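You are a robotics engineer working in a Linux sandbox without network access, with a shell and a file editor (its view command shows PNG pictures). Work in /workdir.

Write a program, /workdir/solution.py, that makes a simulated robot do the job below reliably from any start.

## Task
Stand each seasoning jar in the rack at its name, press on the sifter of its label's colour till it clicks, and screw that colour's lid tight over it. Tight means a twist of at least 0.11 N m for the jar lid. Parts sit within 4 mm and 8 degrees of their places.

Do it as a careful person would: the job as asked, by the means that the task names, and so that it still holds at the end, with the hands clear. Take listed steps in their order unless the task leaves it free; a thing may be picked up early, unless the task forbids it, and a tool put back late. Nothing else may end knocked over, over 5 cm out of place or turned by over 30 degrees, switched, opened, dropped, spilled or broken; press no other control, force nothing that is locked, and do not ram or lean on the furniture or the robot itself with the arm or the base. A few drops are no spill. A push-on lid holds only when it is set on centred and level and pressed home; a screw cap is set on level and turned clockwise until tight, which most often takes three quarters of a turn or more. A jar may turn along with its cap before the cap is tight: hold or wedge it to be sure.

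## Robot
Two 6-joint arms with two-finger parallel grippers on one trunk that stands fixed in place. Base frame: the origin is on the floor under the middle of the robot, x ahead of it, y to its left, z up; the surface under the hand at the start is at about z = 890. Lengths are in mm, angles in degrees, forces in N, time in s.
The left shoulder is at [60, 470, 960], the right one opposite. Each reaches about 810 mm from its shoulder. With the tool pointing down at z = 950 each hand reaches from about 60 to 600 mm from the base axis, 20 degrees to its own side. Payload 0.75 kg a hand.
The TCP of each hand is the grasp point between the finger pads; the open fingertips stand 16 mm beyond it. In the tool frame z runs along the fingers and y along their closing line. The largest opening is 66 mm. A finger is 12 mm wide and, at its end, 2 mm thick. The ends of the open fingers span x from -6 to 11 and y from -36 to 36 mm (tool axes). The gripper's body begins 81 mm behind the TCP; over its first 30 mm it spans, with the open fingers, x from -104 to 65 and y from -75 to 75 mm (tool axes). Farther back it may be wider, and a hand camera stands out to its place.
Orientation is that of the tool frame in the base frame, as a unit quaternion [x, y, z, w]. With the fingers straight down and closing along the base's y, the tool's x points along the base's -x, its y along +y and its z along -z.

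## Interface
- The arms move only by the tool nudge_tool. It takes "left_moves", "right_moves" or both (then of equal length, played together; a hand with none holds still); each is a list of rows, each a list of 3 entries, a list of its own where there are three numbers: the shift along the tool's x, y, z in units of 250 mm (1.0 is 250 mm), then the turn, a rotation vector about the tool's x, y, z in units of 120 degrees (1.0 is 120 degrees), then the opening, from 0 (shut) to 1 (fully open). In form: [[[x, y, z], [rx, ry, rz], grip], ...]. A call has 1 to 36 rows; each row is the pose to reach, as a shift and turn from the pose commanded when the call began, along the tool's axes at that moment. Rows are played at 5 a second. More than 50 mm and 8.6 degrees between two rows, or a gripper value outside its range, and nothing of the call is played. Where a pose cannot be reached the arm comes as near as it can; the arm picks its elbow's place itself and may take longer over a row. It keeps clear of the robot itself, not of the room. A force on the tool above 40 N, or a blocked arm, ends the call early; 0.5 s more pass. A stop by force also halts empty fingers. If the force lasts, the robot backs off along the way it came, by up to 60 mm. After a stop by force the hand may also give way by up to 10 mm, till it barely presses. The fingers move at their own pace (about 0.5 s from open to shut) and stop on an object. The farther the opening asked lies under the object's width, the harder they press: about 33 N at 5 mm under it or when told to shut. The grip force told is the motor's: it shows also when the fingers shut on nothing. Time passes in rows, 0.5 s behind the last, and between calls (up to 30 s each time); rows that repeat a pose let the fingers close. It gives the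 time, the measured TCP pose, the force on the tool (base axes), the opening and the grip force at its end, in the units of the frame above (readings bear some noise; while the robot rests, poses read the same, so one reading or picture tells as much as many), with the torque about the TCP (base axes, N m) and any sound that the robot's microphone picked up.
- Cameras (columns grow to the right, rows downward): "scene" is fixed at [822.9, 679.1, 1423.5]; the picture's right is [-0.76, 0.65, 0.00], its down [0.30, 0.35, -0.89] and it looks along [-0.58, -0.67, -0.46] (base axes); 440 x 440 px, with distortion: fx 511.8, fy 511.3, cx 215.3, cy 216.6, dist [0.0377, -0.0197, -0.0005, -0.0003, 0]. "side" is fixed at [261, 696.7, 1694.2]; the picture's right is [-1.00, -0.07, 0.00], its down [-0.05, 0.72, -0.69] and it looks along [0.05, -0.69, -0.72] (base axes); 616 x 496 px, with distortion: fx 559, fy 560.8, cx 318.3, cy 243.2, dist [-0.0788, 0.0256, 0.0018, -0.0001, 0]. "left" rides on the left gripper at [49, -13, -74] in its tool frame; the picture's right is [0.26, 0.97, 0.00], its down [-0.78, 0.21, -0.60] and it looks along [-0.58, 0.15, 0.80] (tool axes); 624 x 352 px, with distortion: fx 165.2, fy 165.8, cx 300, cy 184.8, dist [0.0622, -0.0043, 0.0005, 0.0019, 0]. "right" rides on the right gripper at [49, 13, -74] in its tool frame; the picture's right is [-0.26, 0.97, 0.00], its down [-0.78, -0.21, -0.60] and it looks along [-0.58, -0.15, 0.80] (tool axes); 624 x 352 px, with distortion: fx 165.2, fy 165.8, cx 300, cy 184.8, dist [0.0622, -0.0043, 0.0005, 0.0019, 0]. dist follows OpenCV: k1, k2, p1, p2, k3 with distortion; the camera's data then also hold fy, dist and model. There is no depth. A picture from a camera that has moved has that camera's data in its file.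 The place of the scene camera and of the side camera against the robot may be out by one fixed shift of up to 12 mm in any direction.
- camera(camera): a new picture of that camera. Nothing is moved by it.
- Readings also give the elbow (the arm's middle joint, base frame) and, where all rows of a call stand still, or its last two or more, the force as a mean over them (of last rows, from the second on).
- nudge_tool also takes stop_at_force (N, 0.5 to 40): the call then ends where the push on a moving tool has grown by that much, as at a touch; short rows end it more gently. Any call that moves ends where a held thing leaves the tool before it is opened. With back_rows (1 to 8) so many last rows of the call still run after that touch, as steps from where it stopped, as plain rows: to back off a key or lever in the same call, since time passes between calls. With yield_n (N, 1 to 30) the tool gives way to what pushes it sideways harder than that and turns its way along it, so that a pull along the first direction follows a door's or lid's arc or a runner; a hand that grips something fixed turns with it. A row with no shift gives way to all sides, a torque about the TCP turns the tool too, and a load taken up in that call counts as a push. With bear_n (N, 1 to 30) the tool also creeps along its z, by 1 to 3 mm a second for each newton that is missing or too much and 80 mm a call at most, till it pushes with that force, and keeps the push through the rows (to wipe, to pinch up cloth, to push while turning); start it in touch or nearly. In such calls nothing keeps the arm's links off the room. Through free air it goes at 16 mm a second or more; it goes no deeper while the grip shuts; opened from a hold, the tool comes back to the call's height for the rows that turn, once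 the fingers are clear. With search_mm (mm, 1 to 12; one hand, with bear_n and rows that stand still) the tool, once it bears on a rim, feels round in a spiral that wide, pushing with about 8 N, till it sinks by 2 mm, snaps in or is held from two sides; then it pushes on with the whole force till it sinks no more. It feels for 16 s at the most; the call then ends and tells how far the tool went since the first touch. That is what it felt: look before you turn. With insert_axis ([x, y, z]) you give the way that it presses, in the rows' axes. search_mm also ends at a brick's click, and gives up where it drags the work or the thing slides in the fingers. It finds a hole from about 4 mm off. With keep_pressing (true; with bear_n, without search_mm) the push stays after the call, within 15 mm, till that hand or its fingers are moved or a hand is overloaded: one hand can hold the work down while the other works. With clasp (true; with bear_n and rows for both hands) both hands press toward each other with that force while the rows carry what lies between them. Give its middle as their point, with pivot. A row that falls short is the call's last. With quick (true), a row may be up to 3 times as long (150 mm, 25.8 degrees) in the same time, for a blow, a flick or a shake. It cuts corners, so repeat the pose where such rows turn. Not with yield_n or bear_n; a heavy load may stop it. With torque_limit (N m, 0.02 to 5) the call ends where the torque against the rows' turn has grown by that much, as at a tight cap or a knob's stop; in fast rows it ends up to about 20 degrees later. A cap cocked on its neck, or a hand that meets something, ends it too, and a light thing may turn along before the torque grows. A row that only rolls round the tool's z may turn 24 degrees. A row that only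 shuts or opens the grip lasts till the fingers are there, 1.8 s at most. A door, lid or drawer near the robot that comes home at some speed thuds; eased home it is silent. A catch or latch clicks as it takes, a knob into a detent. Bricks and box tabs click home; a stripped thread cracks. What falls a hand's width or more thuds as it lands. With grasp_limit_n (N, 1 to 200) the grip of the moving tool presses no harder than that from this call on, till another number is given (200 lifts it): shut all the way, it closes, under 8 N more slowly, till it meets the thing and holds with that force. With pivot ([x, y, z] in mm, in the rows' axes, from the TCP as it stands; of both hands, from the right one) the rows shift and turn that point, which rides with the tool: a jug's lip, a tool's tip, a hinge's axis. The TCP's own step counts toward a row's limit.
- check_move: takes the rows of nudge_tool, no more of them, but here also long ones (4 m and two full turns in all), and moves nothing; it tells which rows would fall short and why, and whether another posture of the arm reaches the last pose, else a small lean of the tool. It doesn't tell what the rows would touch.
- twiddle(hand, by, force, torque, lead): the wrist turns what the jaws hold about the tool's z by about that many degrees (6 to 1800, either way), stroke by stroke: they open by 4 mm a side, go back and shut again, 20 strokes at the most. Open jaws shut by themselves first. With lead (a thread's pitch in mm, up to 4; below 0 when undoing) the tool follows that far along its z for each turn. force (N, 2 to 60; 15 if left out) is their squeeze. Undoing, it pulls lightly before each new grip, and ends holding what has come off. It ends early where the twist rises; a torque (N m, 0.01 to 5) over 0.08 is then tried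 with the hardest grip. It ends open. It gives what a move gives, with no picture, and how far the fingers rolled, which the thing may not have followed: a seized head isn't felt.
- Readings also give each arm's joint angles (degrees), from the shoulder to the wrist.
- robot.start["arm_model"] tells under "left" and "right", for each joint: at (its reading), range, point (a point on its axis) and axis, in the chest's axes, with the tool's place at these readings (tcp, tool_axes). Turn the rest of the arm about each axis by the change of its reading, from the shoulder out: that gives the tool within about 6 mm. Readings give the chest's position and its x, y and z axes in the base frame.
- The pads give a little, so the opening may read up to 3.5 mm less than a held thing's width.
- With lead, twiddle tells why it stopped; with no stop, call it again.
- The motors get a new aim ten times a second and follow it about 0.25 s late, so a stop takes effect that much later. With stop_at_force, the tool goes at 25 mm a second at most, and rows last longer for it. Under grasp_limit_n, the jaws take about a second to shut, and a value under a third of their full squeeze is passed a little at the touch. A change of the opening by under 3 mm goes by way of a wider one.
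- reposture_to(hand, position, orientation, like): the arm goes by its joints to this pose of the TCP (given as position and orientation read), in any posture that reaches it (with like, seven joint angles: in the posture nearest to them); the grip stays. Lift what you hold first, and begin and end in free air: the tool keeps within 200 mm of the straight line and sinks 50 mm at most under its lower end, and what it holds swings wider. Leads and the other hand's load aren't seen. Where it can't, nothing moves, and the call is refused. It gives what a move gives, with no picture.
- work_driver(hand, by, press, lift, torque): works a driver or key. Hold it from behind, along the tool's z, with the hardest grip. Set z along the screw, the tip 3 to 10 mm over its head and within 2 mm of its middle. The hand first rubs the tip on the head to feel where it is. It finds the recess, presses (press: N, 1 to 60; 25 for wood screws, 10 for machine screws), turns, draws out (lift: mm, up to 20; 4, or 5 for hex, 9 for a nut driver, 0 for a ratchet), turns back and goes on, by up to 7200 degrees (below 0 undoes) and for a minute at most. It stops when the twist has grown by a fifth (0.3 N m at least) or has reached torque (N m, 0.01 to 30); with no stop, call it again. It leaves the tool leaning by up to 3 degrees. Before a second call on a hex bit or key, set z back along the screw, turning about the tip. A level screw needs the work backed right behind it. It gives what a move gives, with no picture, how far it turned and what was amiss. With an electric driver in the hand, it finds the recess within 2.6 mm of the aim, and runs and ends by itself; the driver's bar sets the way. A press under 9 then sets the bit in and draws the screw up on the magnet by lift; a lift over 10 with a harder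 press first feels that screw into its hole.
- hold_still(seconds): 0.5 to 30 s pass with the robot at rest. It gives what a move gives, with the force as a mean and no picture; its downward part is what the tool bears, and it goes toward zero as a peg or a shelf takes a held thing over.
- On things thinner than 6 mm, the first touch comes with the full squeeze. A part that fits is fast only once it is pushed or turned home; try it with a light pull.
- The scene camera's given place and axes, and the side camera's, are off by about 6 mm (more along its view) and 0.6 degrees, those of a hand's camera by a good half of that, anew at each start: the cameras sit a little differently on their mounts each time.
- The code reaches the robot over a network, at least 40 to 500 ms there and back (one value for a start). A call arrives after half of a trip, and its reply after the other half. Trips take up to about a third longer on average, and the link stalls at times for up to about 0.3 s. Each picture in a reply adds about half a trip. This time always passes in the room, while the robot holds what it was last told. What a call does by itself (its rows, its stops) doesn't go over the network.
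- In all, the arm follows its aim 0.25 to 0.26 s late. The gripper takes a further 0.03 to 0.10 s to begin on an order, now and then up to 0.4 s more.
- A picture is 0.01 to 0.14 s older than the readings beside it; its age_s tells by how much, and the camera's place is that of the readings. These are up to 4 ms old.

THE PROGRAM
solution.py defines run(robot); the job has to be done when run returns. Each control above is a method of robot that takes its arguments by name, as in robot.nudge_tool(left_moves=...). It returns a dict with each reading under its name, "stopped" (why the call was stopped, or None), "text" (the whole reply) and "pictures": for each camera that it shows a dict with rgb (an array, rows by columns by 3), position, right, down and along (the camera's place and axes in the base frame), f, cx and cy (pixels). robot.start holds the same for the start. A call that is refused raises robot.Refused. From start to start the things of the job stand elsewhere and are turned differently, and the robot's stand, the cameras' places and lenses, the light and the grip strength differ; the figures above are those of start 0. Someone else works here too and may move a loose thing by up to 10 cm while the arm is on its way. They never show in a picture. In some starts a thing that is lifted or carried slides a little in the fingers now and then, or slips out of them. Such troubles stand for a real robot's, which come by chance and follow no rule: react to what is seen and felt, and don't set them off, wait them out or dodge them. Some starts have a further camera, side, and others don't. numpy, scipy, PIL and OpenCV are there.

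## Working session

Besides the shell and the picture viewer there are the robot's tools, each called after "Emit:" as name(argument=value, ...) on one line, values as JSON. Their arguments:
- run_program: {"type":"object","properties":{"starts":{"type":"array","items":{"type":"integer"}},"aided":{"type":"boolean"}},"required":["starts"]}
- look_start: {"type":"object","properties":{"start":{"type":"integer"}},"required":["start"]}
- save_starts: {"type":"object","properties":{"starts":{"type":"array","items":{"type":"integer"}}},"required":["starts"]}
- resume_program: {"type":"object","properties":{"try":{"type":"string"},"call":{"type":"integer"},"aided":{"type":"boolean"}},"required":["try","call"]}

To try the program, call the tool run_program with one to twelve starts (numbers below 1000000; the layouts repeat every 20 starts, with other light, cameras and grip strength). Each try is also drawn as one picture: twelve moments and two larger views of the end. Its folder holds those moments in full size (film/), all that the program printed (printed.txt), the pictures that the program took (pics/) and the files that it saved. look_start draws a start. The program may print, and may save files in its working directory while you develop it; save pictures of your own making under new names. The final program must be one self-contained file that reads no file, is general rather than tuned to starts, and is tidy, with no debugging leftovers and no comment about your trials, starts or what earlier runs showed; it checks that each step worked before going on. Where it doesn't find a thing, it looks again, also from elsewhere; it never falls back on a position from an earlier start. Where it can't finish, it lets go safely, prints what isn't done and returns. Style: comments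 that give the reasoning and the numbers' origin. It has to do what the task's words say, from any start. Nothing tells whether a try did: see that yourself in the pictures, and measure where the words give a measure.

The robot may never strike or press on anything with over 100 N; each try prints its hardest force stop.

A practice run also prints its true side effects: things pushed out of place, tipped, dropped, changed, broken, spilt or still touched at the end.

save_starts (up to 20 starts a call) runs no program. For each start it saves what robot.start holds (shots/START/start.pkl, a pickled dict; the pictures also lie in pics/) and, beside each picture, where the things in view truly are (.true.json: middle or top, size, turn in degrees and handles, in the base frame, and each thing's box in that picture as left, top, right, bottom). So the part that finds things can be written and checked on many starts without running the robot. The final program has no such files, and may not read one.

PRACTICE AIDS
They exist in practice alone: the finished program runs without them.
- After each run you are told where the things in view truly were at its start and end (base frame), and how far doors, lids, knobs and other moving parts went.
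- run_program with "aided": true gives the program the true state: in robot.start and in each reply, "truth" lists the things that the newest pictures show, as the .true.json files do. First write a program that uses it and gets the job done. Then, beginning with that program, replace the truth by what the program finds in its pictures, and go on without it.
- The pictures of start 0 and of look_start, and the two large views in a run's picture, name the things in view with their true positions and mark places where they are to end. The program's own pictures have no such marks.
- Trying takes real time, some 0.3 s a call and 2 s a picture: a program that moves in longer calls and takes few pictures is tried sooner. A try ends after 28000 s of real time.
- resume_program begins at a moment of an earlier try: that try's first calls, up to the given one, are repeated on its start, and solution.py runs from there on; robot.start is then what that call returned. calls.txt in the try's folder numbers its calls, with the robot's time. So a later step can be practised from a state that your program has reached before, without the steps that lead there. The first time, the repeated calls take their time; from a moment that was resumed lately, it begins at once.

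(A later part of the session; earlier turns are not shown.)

Emit:
run_program(starts=[0], aided=true)

```text
start 0: the program ran to its end; ended at 74 s after 80 calls; force stops 0; side effects: none; picture: runs/004_start0/film.png
truly, at the start (base frame, mm): seasoning rack middle [447.0, -4.0, 904.0], turned -89.0 degrees; chilli jar middle [443.0, 215.0, 929.0], turned 124.0 degrees; sesame jar middle [342.0, 308.0, 929.0], turned 76.0 degrees; seaweed jar middle [440.0, 344.0, 929.0], turned 161.0 degrees; sea salt jar middle [308.0, 219.0, 929.0], turned 67.0 degrees; jar sifter middle [344.0, -75.0, 896.0], turned -99.0 degrees; jar lid middle [351.0, -388.0, 904.0], turned 124.0 degrees; jar sifter middle [350.0, 134.0, 896.0], turned 35.0 degrees; jar lid middle [466.0, -209.0, 904.0], turned -31.0 degrees; jar sifter middle [327.0, -150.0, 896.0], turned 1.0 degrees; jar lid middle [342.0, -243.0, 904.0], turned 75.0 degrees; jar sifter middle [339.0, 0.0, 896.0], turned 7.0 degrees; jar lid middle [428.0, -314.0, 904.0], turned 103.0 degrees; teaspoon middle [520.0, 250.0, 897.0], turned -90.0 degrees; cereal bowl middle [590.0, -180.0, 921.0], turned -90.0 degrees; kitchen scale tare button middle [554.0, -45.0, 909.0], slid to -0.0 (shut 0.0, open 2.0)
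truly, at the end (base frame, mm): seasoning rack middle [447.0, -4.0, 904.0], turned -89.0 degrees; chilli jar middle [443.0, 215.0, 929.0], turned 124.0 degrees; sesame jar middle [342.0, 308.0, 929.0], turned 76.0 degrees; seaweed jar middle [440.0, 344.0, 929.0], turned 161.0 degrees; sea salt jar middle [308.0, 219.0, 929.0], turned 67.0 degrees; jar sifter middle [279.0, -56.0, 896.0], turned -95.0 degrees; jar lid middle [351.0, -388.0, 904.0], turned 124.0 degrees; jar sifter middle [350.0, 134.0, 896.0], turned 35.0 degrees; jar lid middle [466.0, -209.0, 904.0], turned -31.0 degrees; jar sifter middle [327.0, -150.0, 896.0], turned 1.0 degrees; jar lid middle [342.0, -243.0, 904.0], turned 75.0 degrees; jar sifter middle [339.0, 0.0, 896.0], turned 7.0 degrees; jar lid middle [428.0, -314.0, 904.0], turned 103.0 degrees; kitchen scale tare button middle [554.0, -45.0, 909.0], slid to -0.0 (shut 0.0, open 2.0); cereal bowl middle [590.0, -180.0, 921.0], turned -90.0 degrees; kitchen scale middle [640.0, 10.0, 899.0], turned -90.0 degrees
truly, parts that move: kitchen scale tare button slides from 0 (shut) to 2 (open) mm: -0 at the start, -0 to -0 on the way, -0 at the end; kettle lid turns from 0 (shut) to 82 (open) degrees: -0 at the start, -0 to -0 on the way, -0 at the end; kettle switch turns from 0 (shut) to 14 (open) degrees: 0 at the start, 0 to 0 on the way, 0 at the end
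 [  0.4   1.9 -13.9] [-0.91  0.76  0.14] F [9.8, 12.6, 0.0] M [-0.06, 0.14, -0.01] gap 66.2 None []
go right t 34.3 err [ 2.9  0.  -6.2] [-0.52  0.25 -0.41] F [7.1, 10.9, 0.9] M [-0.01, -0.09, -0.09] gap 66.2 None []
go right t 35.5 err [1.1 2.2 5.7] [ 0.57 -0.61 -0.03] F [2.0, 1.9, 3.8] M [-0.07, 0.13, 0.11] gap 66.2 None []
go right t 37.5 err [-1.5  3.2 -2.1] [-0.08  0.22 -0.3 ] F [7.0, 7.1, 0.1] M [-0.12, -0.01, -0.07] gap 66.2 None []
go right t 39.0 err [-3.4  0.1 -6.8] [-0.56  0.9  -0.19] F [-1.6, 0.6, -5.1] M [-0.02, -0.14, -0.08] gap 66.2 None []
go right t 40.8 err [ 2.   0.3 -2.4] [ 0.83 -0.08 -0.16] F [5.9, 3.1, 3.5] M [-0.02, -0.1, -0.1] gap 66.2 None []
go left t 42.6 err [1.5 0.6 1.8] [ 0.27 -0.41 -0.02] F [0.5, -0.1, 1.9] M [-0.08, 0.06, -0.01] gap 65.6 None []
go left t 44.1 err [-1.   2.6 -1.4] [0.76 0.14 0.21] F [-6.5, 3.8, -2.1] M [0.12, 0.06, 0.08] gap 65.6 None []
go left t 47.0 err [ 0.7  1.3 -1.5] [ 0.64 -0.34  0.55] F [0.4, -0.4, 0.6] M [-0.06, 0.01, 0.11] gap 65.6 None []
go left t 51.6 err [-0.8  1.2 -1.4] [ 0.58  0.03 -0.45] F [-4.4, 2.5, -1.3] M [0.04, -0.14, -0.1] gap 65.6 None []
go left t 54.5 err [ 0.7 -0.9 -2.9] [0.74 0.14 0.05] F [5.9, -4.8, 2.2] M [0.1, 0.09, 0.1] gap 65.6 None []
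go left t 56.1 err [ 0.6  4.6 -0.8] [ 0.44 -0.13  0.3 ] F [-8.8, 6.4, -3.2] M [0.0, -0.13, 0.07] gap 65.6 None []
go left t 58.2 err [ 2.8 -0.7 -4.2] [ 0.53  0.38 -0.07] F [9.0, -3.6, 1.6] M [0.04, -0.04, -0.07] gap 65.6 None []
go left t 59.8 err [ 1.3  0.2 -2.5] [0.5  0.1  0.33] F [6.8, -3.7, 1.4] M [-0.04, 0.11, -0.05] gap 65.6 None []
go left t 61.5 err [0.2 5.9 0. ] [ 0.83 -0.1   0.42] F [-5.1, 4.8, -1.9] M [-0.07, -0.08, 0.02] gap 65.6 None []
go left t 63.3 err [ 0.4  2.6 -2.5] [ 0.84 -0.37  0.43] F [-8.4, 8.2, -4.3] M [-0.12, 0.0, 0.04] gap 65.6 None []
go left t 64.9 err [-0.9 -0.7  1. ] [ 0.51 -0.57 -0.13] F [-4.8, 4.9, 0.0] M [-0.12, -0.04, -0.01] gap 65.6 None []
go left t 66.4 err [ -0.6  -0.3 -13.8] [ 1.84  0.88 -0.4 ] F [7.9, -8.1, 0.0] M [0.03, 0.14, 0.04] gap 65.6 None []
go left t 67.8 err [-0.5  0.5 -3.3] [ 1.13  0.08 -0.21] F [-9.5, 10.3, -2.6] M [0.11, 0.17, 0.04] gap 65.6 None []
go left t 69.3 err [-0.3 -0.3 -5.1] [ 1.72  0.   -0.29] F [-10.0, 12.7, -2.4] M [0.06, 0.13, -0.05] gap 65.6 None []
go left t 71.3 err [-0.7  0.7 -5.3] [ 1.31 -0.42  0.09] F [-12.2, 12.7, -3.3] M [-0.02, -0.11, 0.16] gap 65.6 None []
go left t 74.3 err [ 1.5  2.1 -5.3] [ 1.1  -0.21 -0.05] F [-3.1, 7.2, -0.1] M [0.07, 0.1, -0.01] gap 65.6 None []
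```

```bash
cd /workdir; ls runs/004_start0/pics/*.png | xargs -n1 basename | tr '\n' ' '; python3 - <<'E'
import cv2,numpy as np,glob,os
for cam in ('right','left'):
    fs=sorted(glob.glob(f'/workdir/runs/004_start0/pics/*_{cam}.png'))[1:]
    ims=[]
    for f in fs:
        im=cv2.imread(f); im=cv2.resize(im,(468,264),interpolation=cv2.INTER_AREA); cv2.putText(im,os.path.basename(f)[:3],(5,20),0,0.7,(0,255,255),2); ims.append(im)
    while len(ims)%4: ims.append(ims[0]*0)
    cv2.imwrite(f'/tmp/{cam}.png',np.vstack([np.hstack(ims[i:i+4]) for i in range(0,len(ims),4)]))
E
```

```text
000_left.png 000_right.png 000_scene.png 000_side.png 002_right.png 004_right.png 007_right.png 009_right.png 012_right.png 014_right.png 016_right.png 019_right.png 020_scene.png 021_side.png 023_right.png 025_right.png 028_right.png 030_right.png 032_right.png 035_right.png 036_scene.png 037_side.png 039_right.png 041_right.png 043_right.png 046_right.png 048_right.png 051_right.png 053_left.png 055_left.png 058_left.png 060_left.png 063_left.png 065_left.png 066_scene.png 067_side.png 069_left.png 071_left.png 074_left.png 076_left.png 078_left.png 080_left.png 083_left.png 085_left.png 087_left.png 088_scene.png 089_side.png 091_left.png 
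```

View /tmp/right.png

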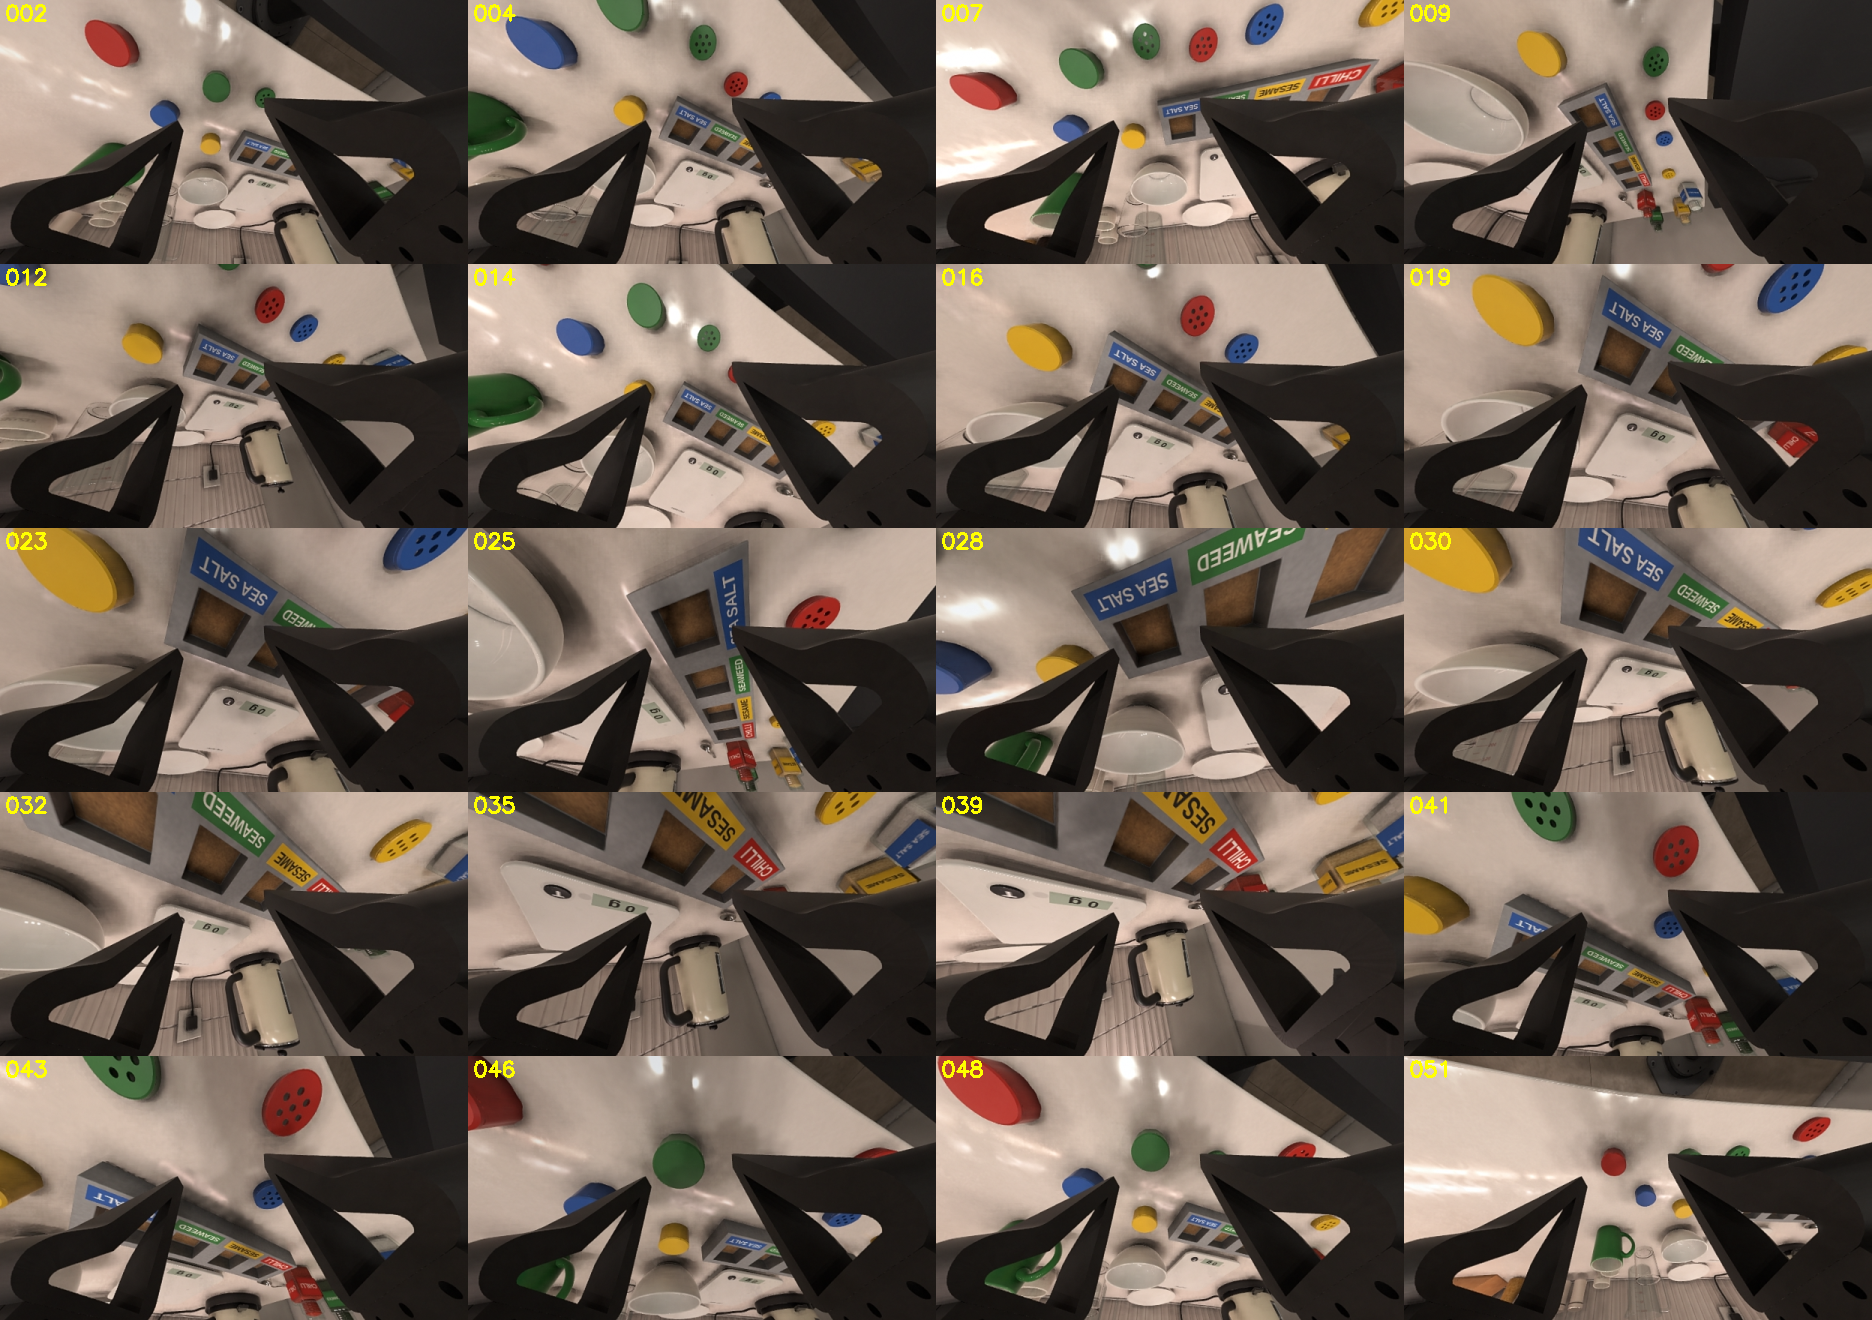

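View /tmp/left.png

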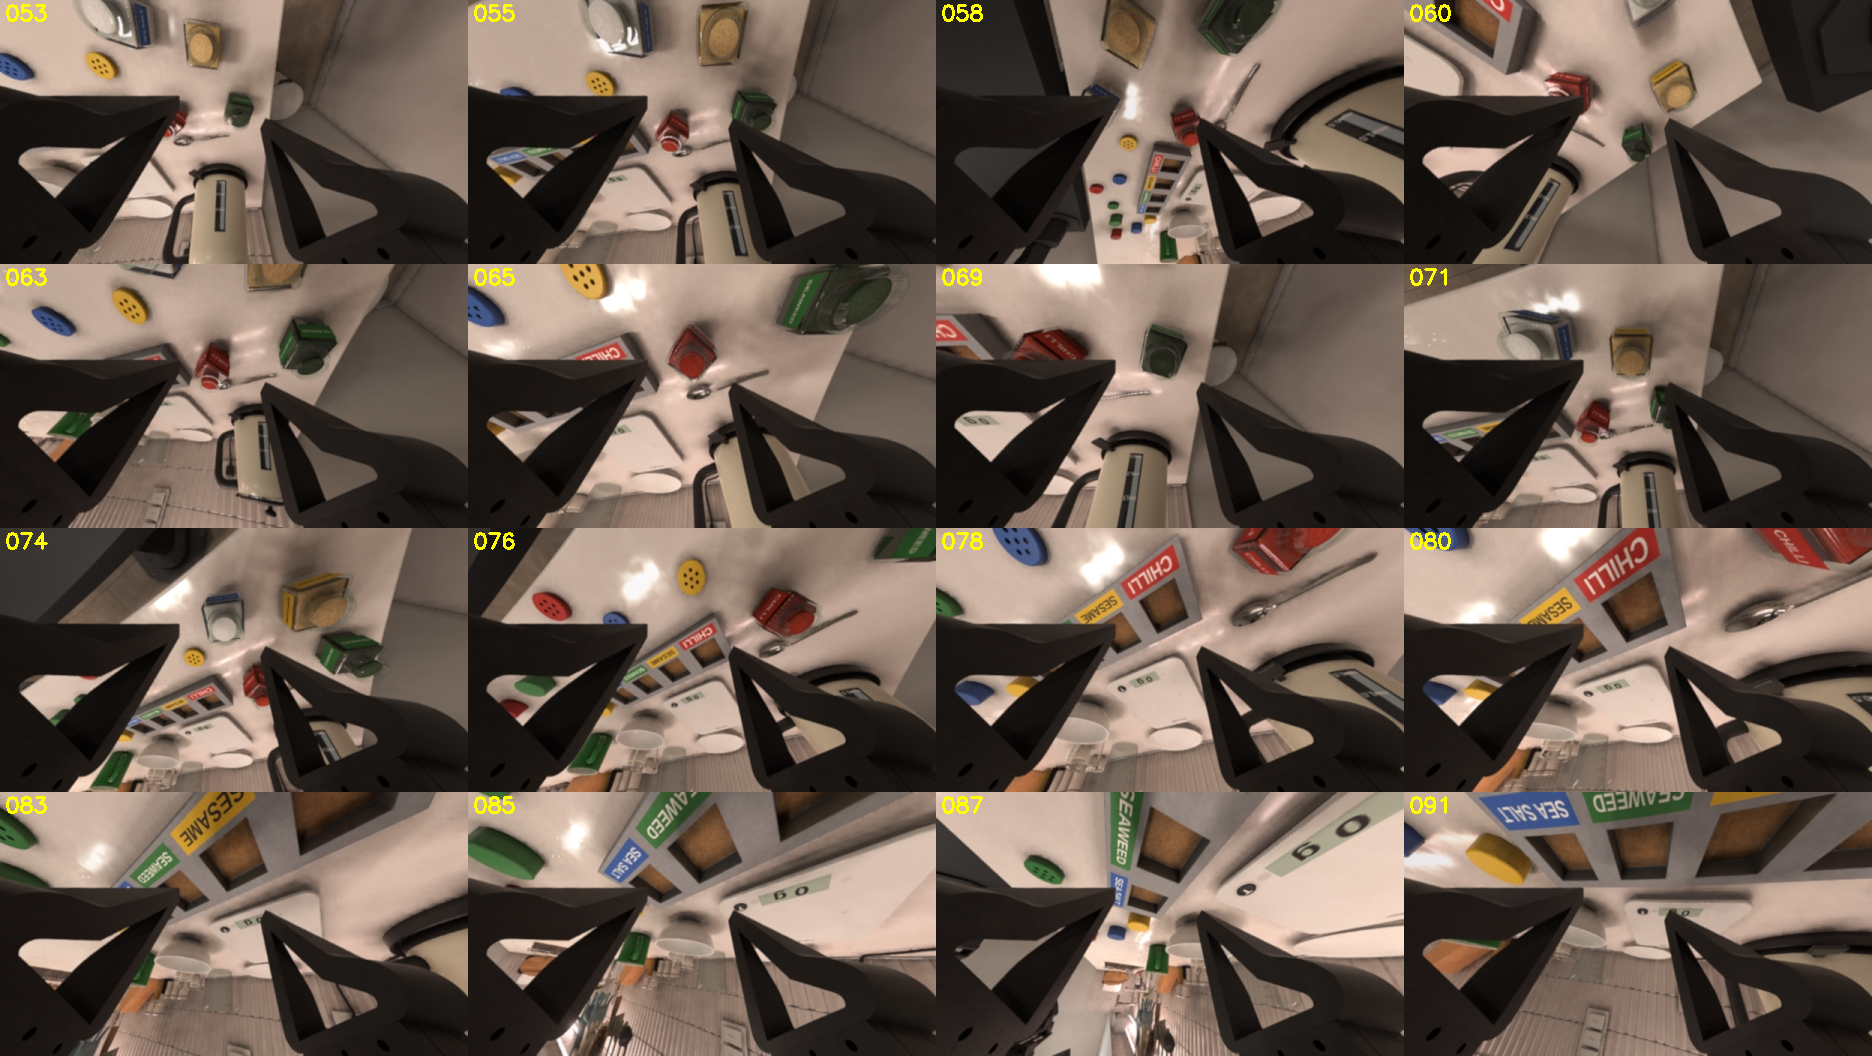

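```bash
cd /workdir; python3 - <<'E'
import cv2,numpy as np
P='/workdir/runs/004_start0/pics/'
def crop(f,b,k):
    im=cv2.imread(P+f+'.png')
    im=cv2.resize(im[b[1]:b[3],b[0]:b[2]],None,fx=k,fy=k,interpolation=cv2.INTER_CUBIC)
    return (255*(im/255.)**0.6).astype(np.uint8)
a=np.hstack([crop('020_scene',(0,0,300,300),2.2),crop('036_scene',(0,0,300,300),2.2),crop('088_scene',(0,0,300,300),2.2)])
b=np.hstack([crop('021_side',(100,0,400,300),2.2),crop('037_side',(100,50,400,350),2.2),crop('067_side',(100,150,400,450),2.2)])
cv2.imwrite('/tmp/a.png',np.vstack([a,b]))
a=np.hstack([crop('023_right',(200,0,440,200),4),crop('028_right',(180,0,420,200),4)])
b=np.hstack([crop('063_left',(260,0,500,200),4),crop('074_left',(260,30,500,230),4)])
cv2.imwrite('/tmp/b.png',np.vstack([a,b]))
E
```

```text
(no output)
```

View /tmp/a.png

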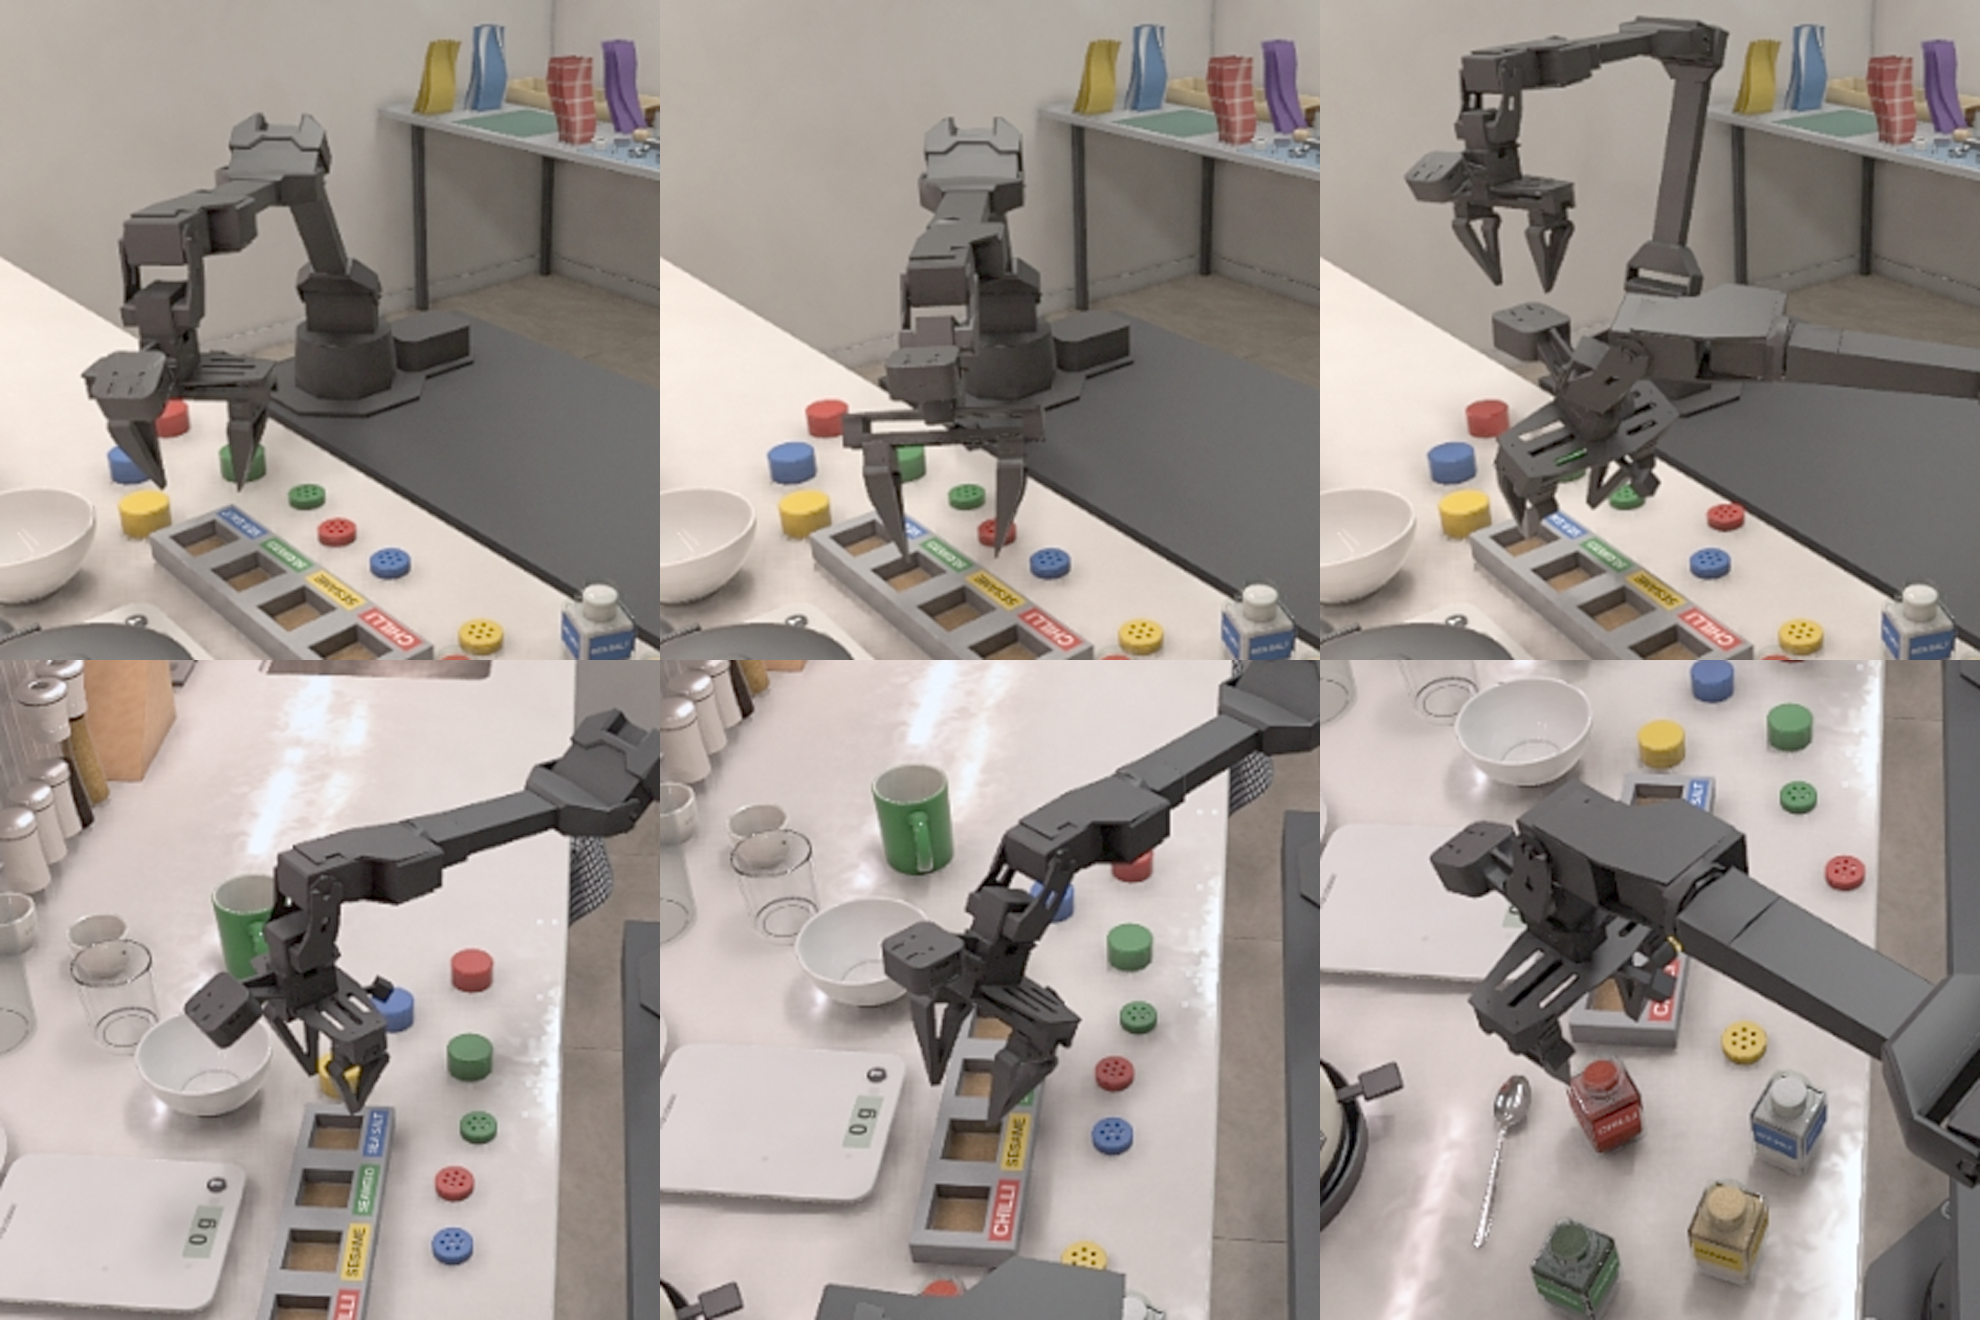

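View /tmp/b.png

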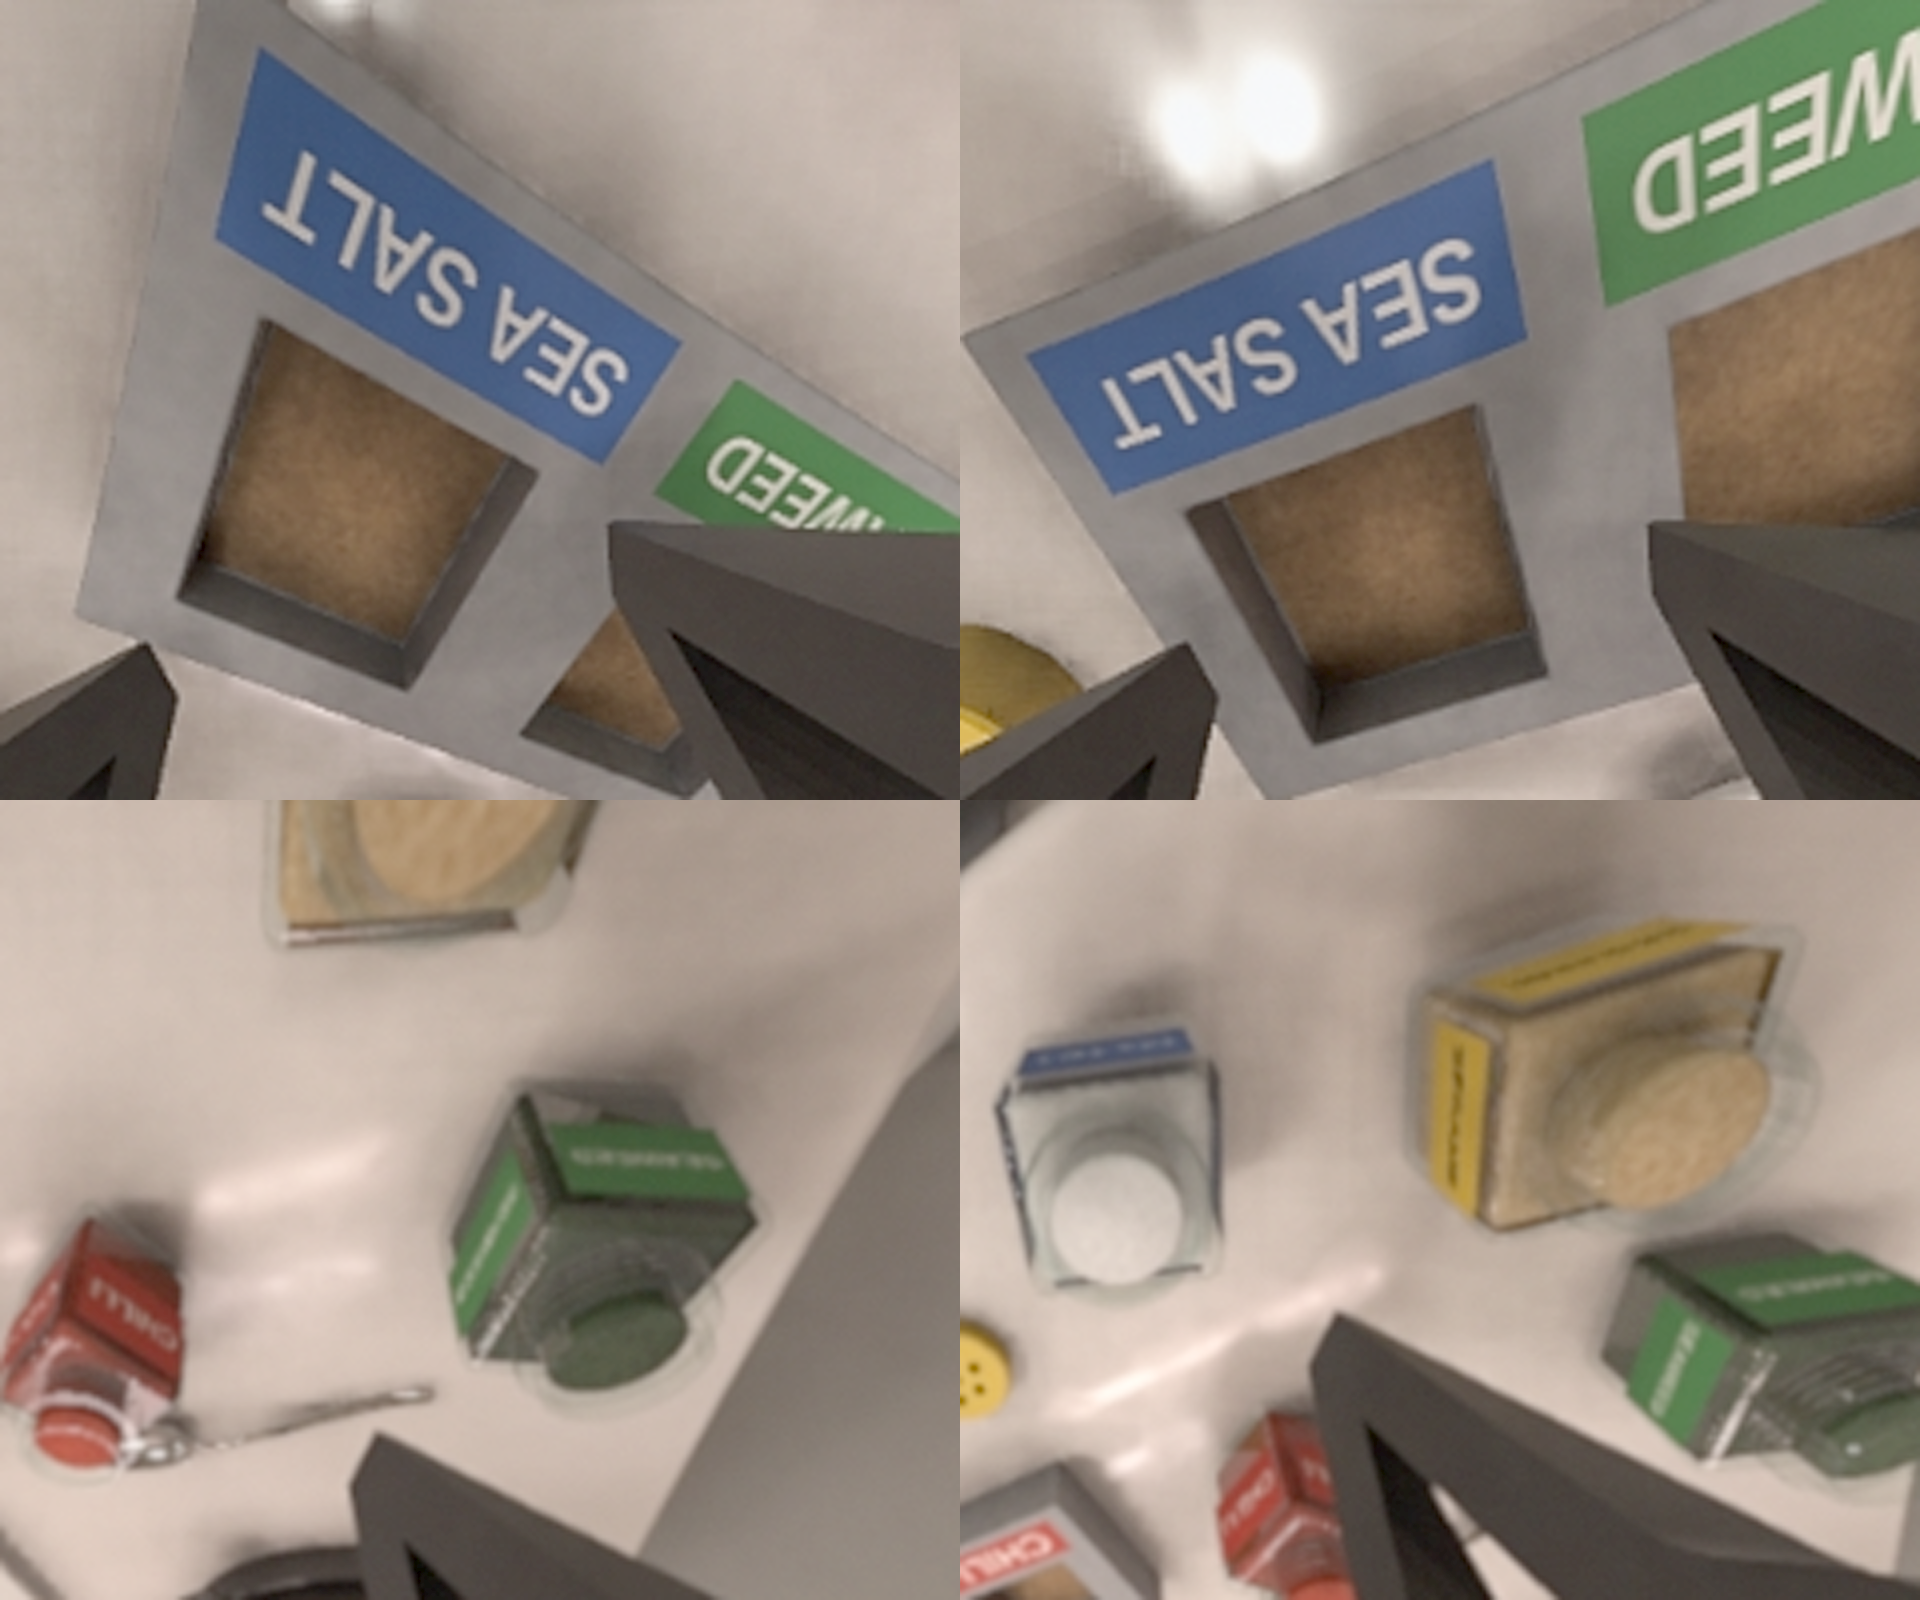

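```bash
cd /workdir/dev; cat > t2.py <<'E'
import pickle,numpy as np,cv2
from lib0 import *
D=pickle.load(open('../runs/004_start0/log.pkl','rb'))
L=[e for e in D['log'] if e['tag']=='cam']
print(L[0]['r']['truth'] if not isinstance(L[0]['r']['truth'],dict) else L[0]['r']['truth'].keys())
def proj(p,P):
    R=np.array([p['right'],p['down'],p['along']]); X=(P-p['position'])@R.T
    x=X[...,:2]/X[...,2:]; r2=(x**2).sum(-1); k1,k2,p1,p2,k3=p['dist']
    f=1+k1*r2+k2*r2**2
    u=x[...,0]*f+2*p1*x[...,0]*x[...,1]+p2*(r2+2*x[...,0]**2); v=x[...,1]*f+p1*(r2+2*x[...,1]**2)+2*p2*x[...,0]*x[...,1]
    return np.stack([p['f']*u+p['cx'],p['fy']*v+p['cy']],-1)
out=[]
a=np.radians(-89);ex=np.array([np.cos(a),np.sin(a),0]);ey=np.array([-ex[1],ex[0],0])
u,v=np.meshgrid(np.arange(-170,170,.2),np.arange(60,-60,-.2))
P=np.array([447,-4,918.])+u[...,None]*ex+v[...,None]*ey
for e in [x for x in L if x['cam']=='side'][1:3]+[L[3]]:
    p=e['r']['pictures'][e['cam']]
    uv=proj(p,P).astype(np.float32)
    im=cv2.remap(p['rgb'][...,::-1],uv[...,0],uv[...,1],cv2.INTER_CUBIC)
    for k in range(0,1700,50): cv2.line(im,(k,0),(k,10 if k%250!=100 else 25),(0,0,0),1)
    for k in range(0,600,50): cv2.line(im,(0,k),(10 if k!=300 else 25,k),(0,0,0),1)
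    out.append(im)
cv2.imwrite('/tmp/a.png',np.vstack(out))
E
python3 t2.py | cut -c1-600
```

```text
[{'name': 'seasoning rack', 'centre': [447.0, -4.0, 904.0], 'size': [292.0, 84.0, 28.0], 'yaw': -89.0, 'tilt': 0, 'foot_top_z': [890.0, 918.0]}, {'name': 'chilli jar', 'centre': [443.0, 215.0, 929.0], 'size': [44.0, 44.0, 78.0], 'yaw': 124.0, 'tilt': 0, 'foot_top_z': [890.0, 968.0]}, {'name': 'sesame jar', 'centre': [342.0, 308.0, 929.0], 'size': [44.0, 44.0, 78.0], 'yaw': 76.0, 'tilt': 0, 'foot_top_z': [890.0, 968.0]}, {'name': 'seaweed jar', 'centre': [440.0, 344.0, 929.0], 'size': [44.0, 44.0, 78.0], 'yaw': 161.0, 'tilt': 0, 'foot_top_z': [890.0, 968.0]}, {'name': 'sea salt jar', 'centre': 
```

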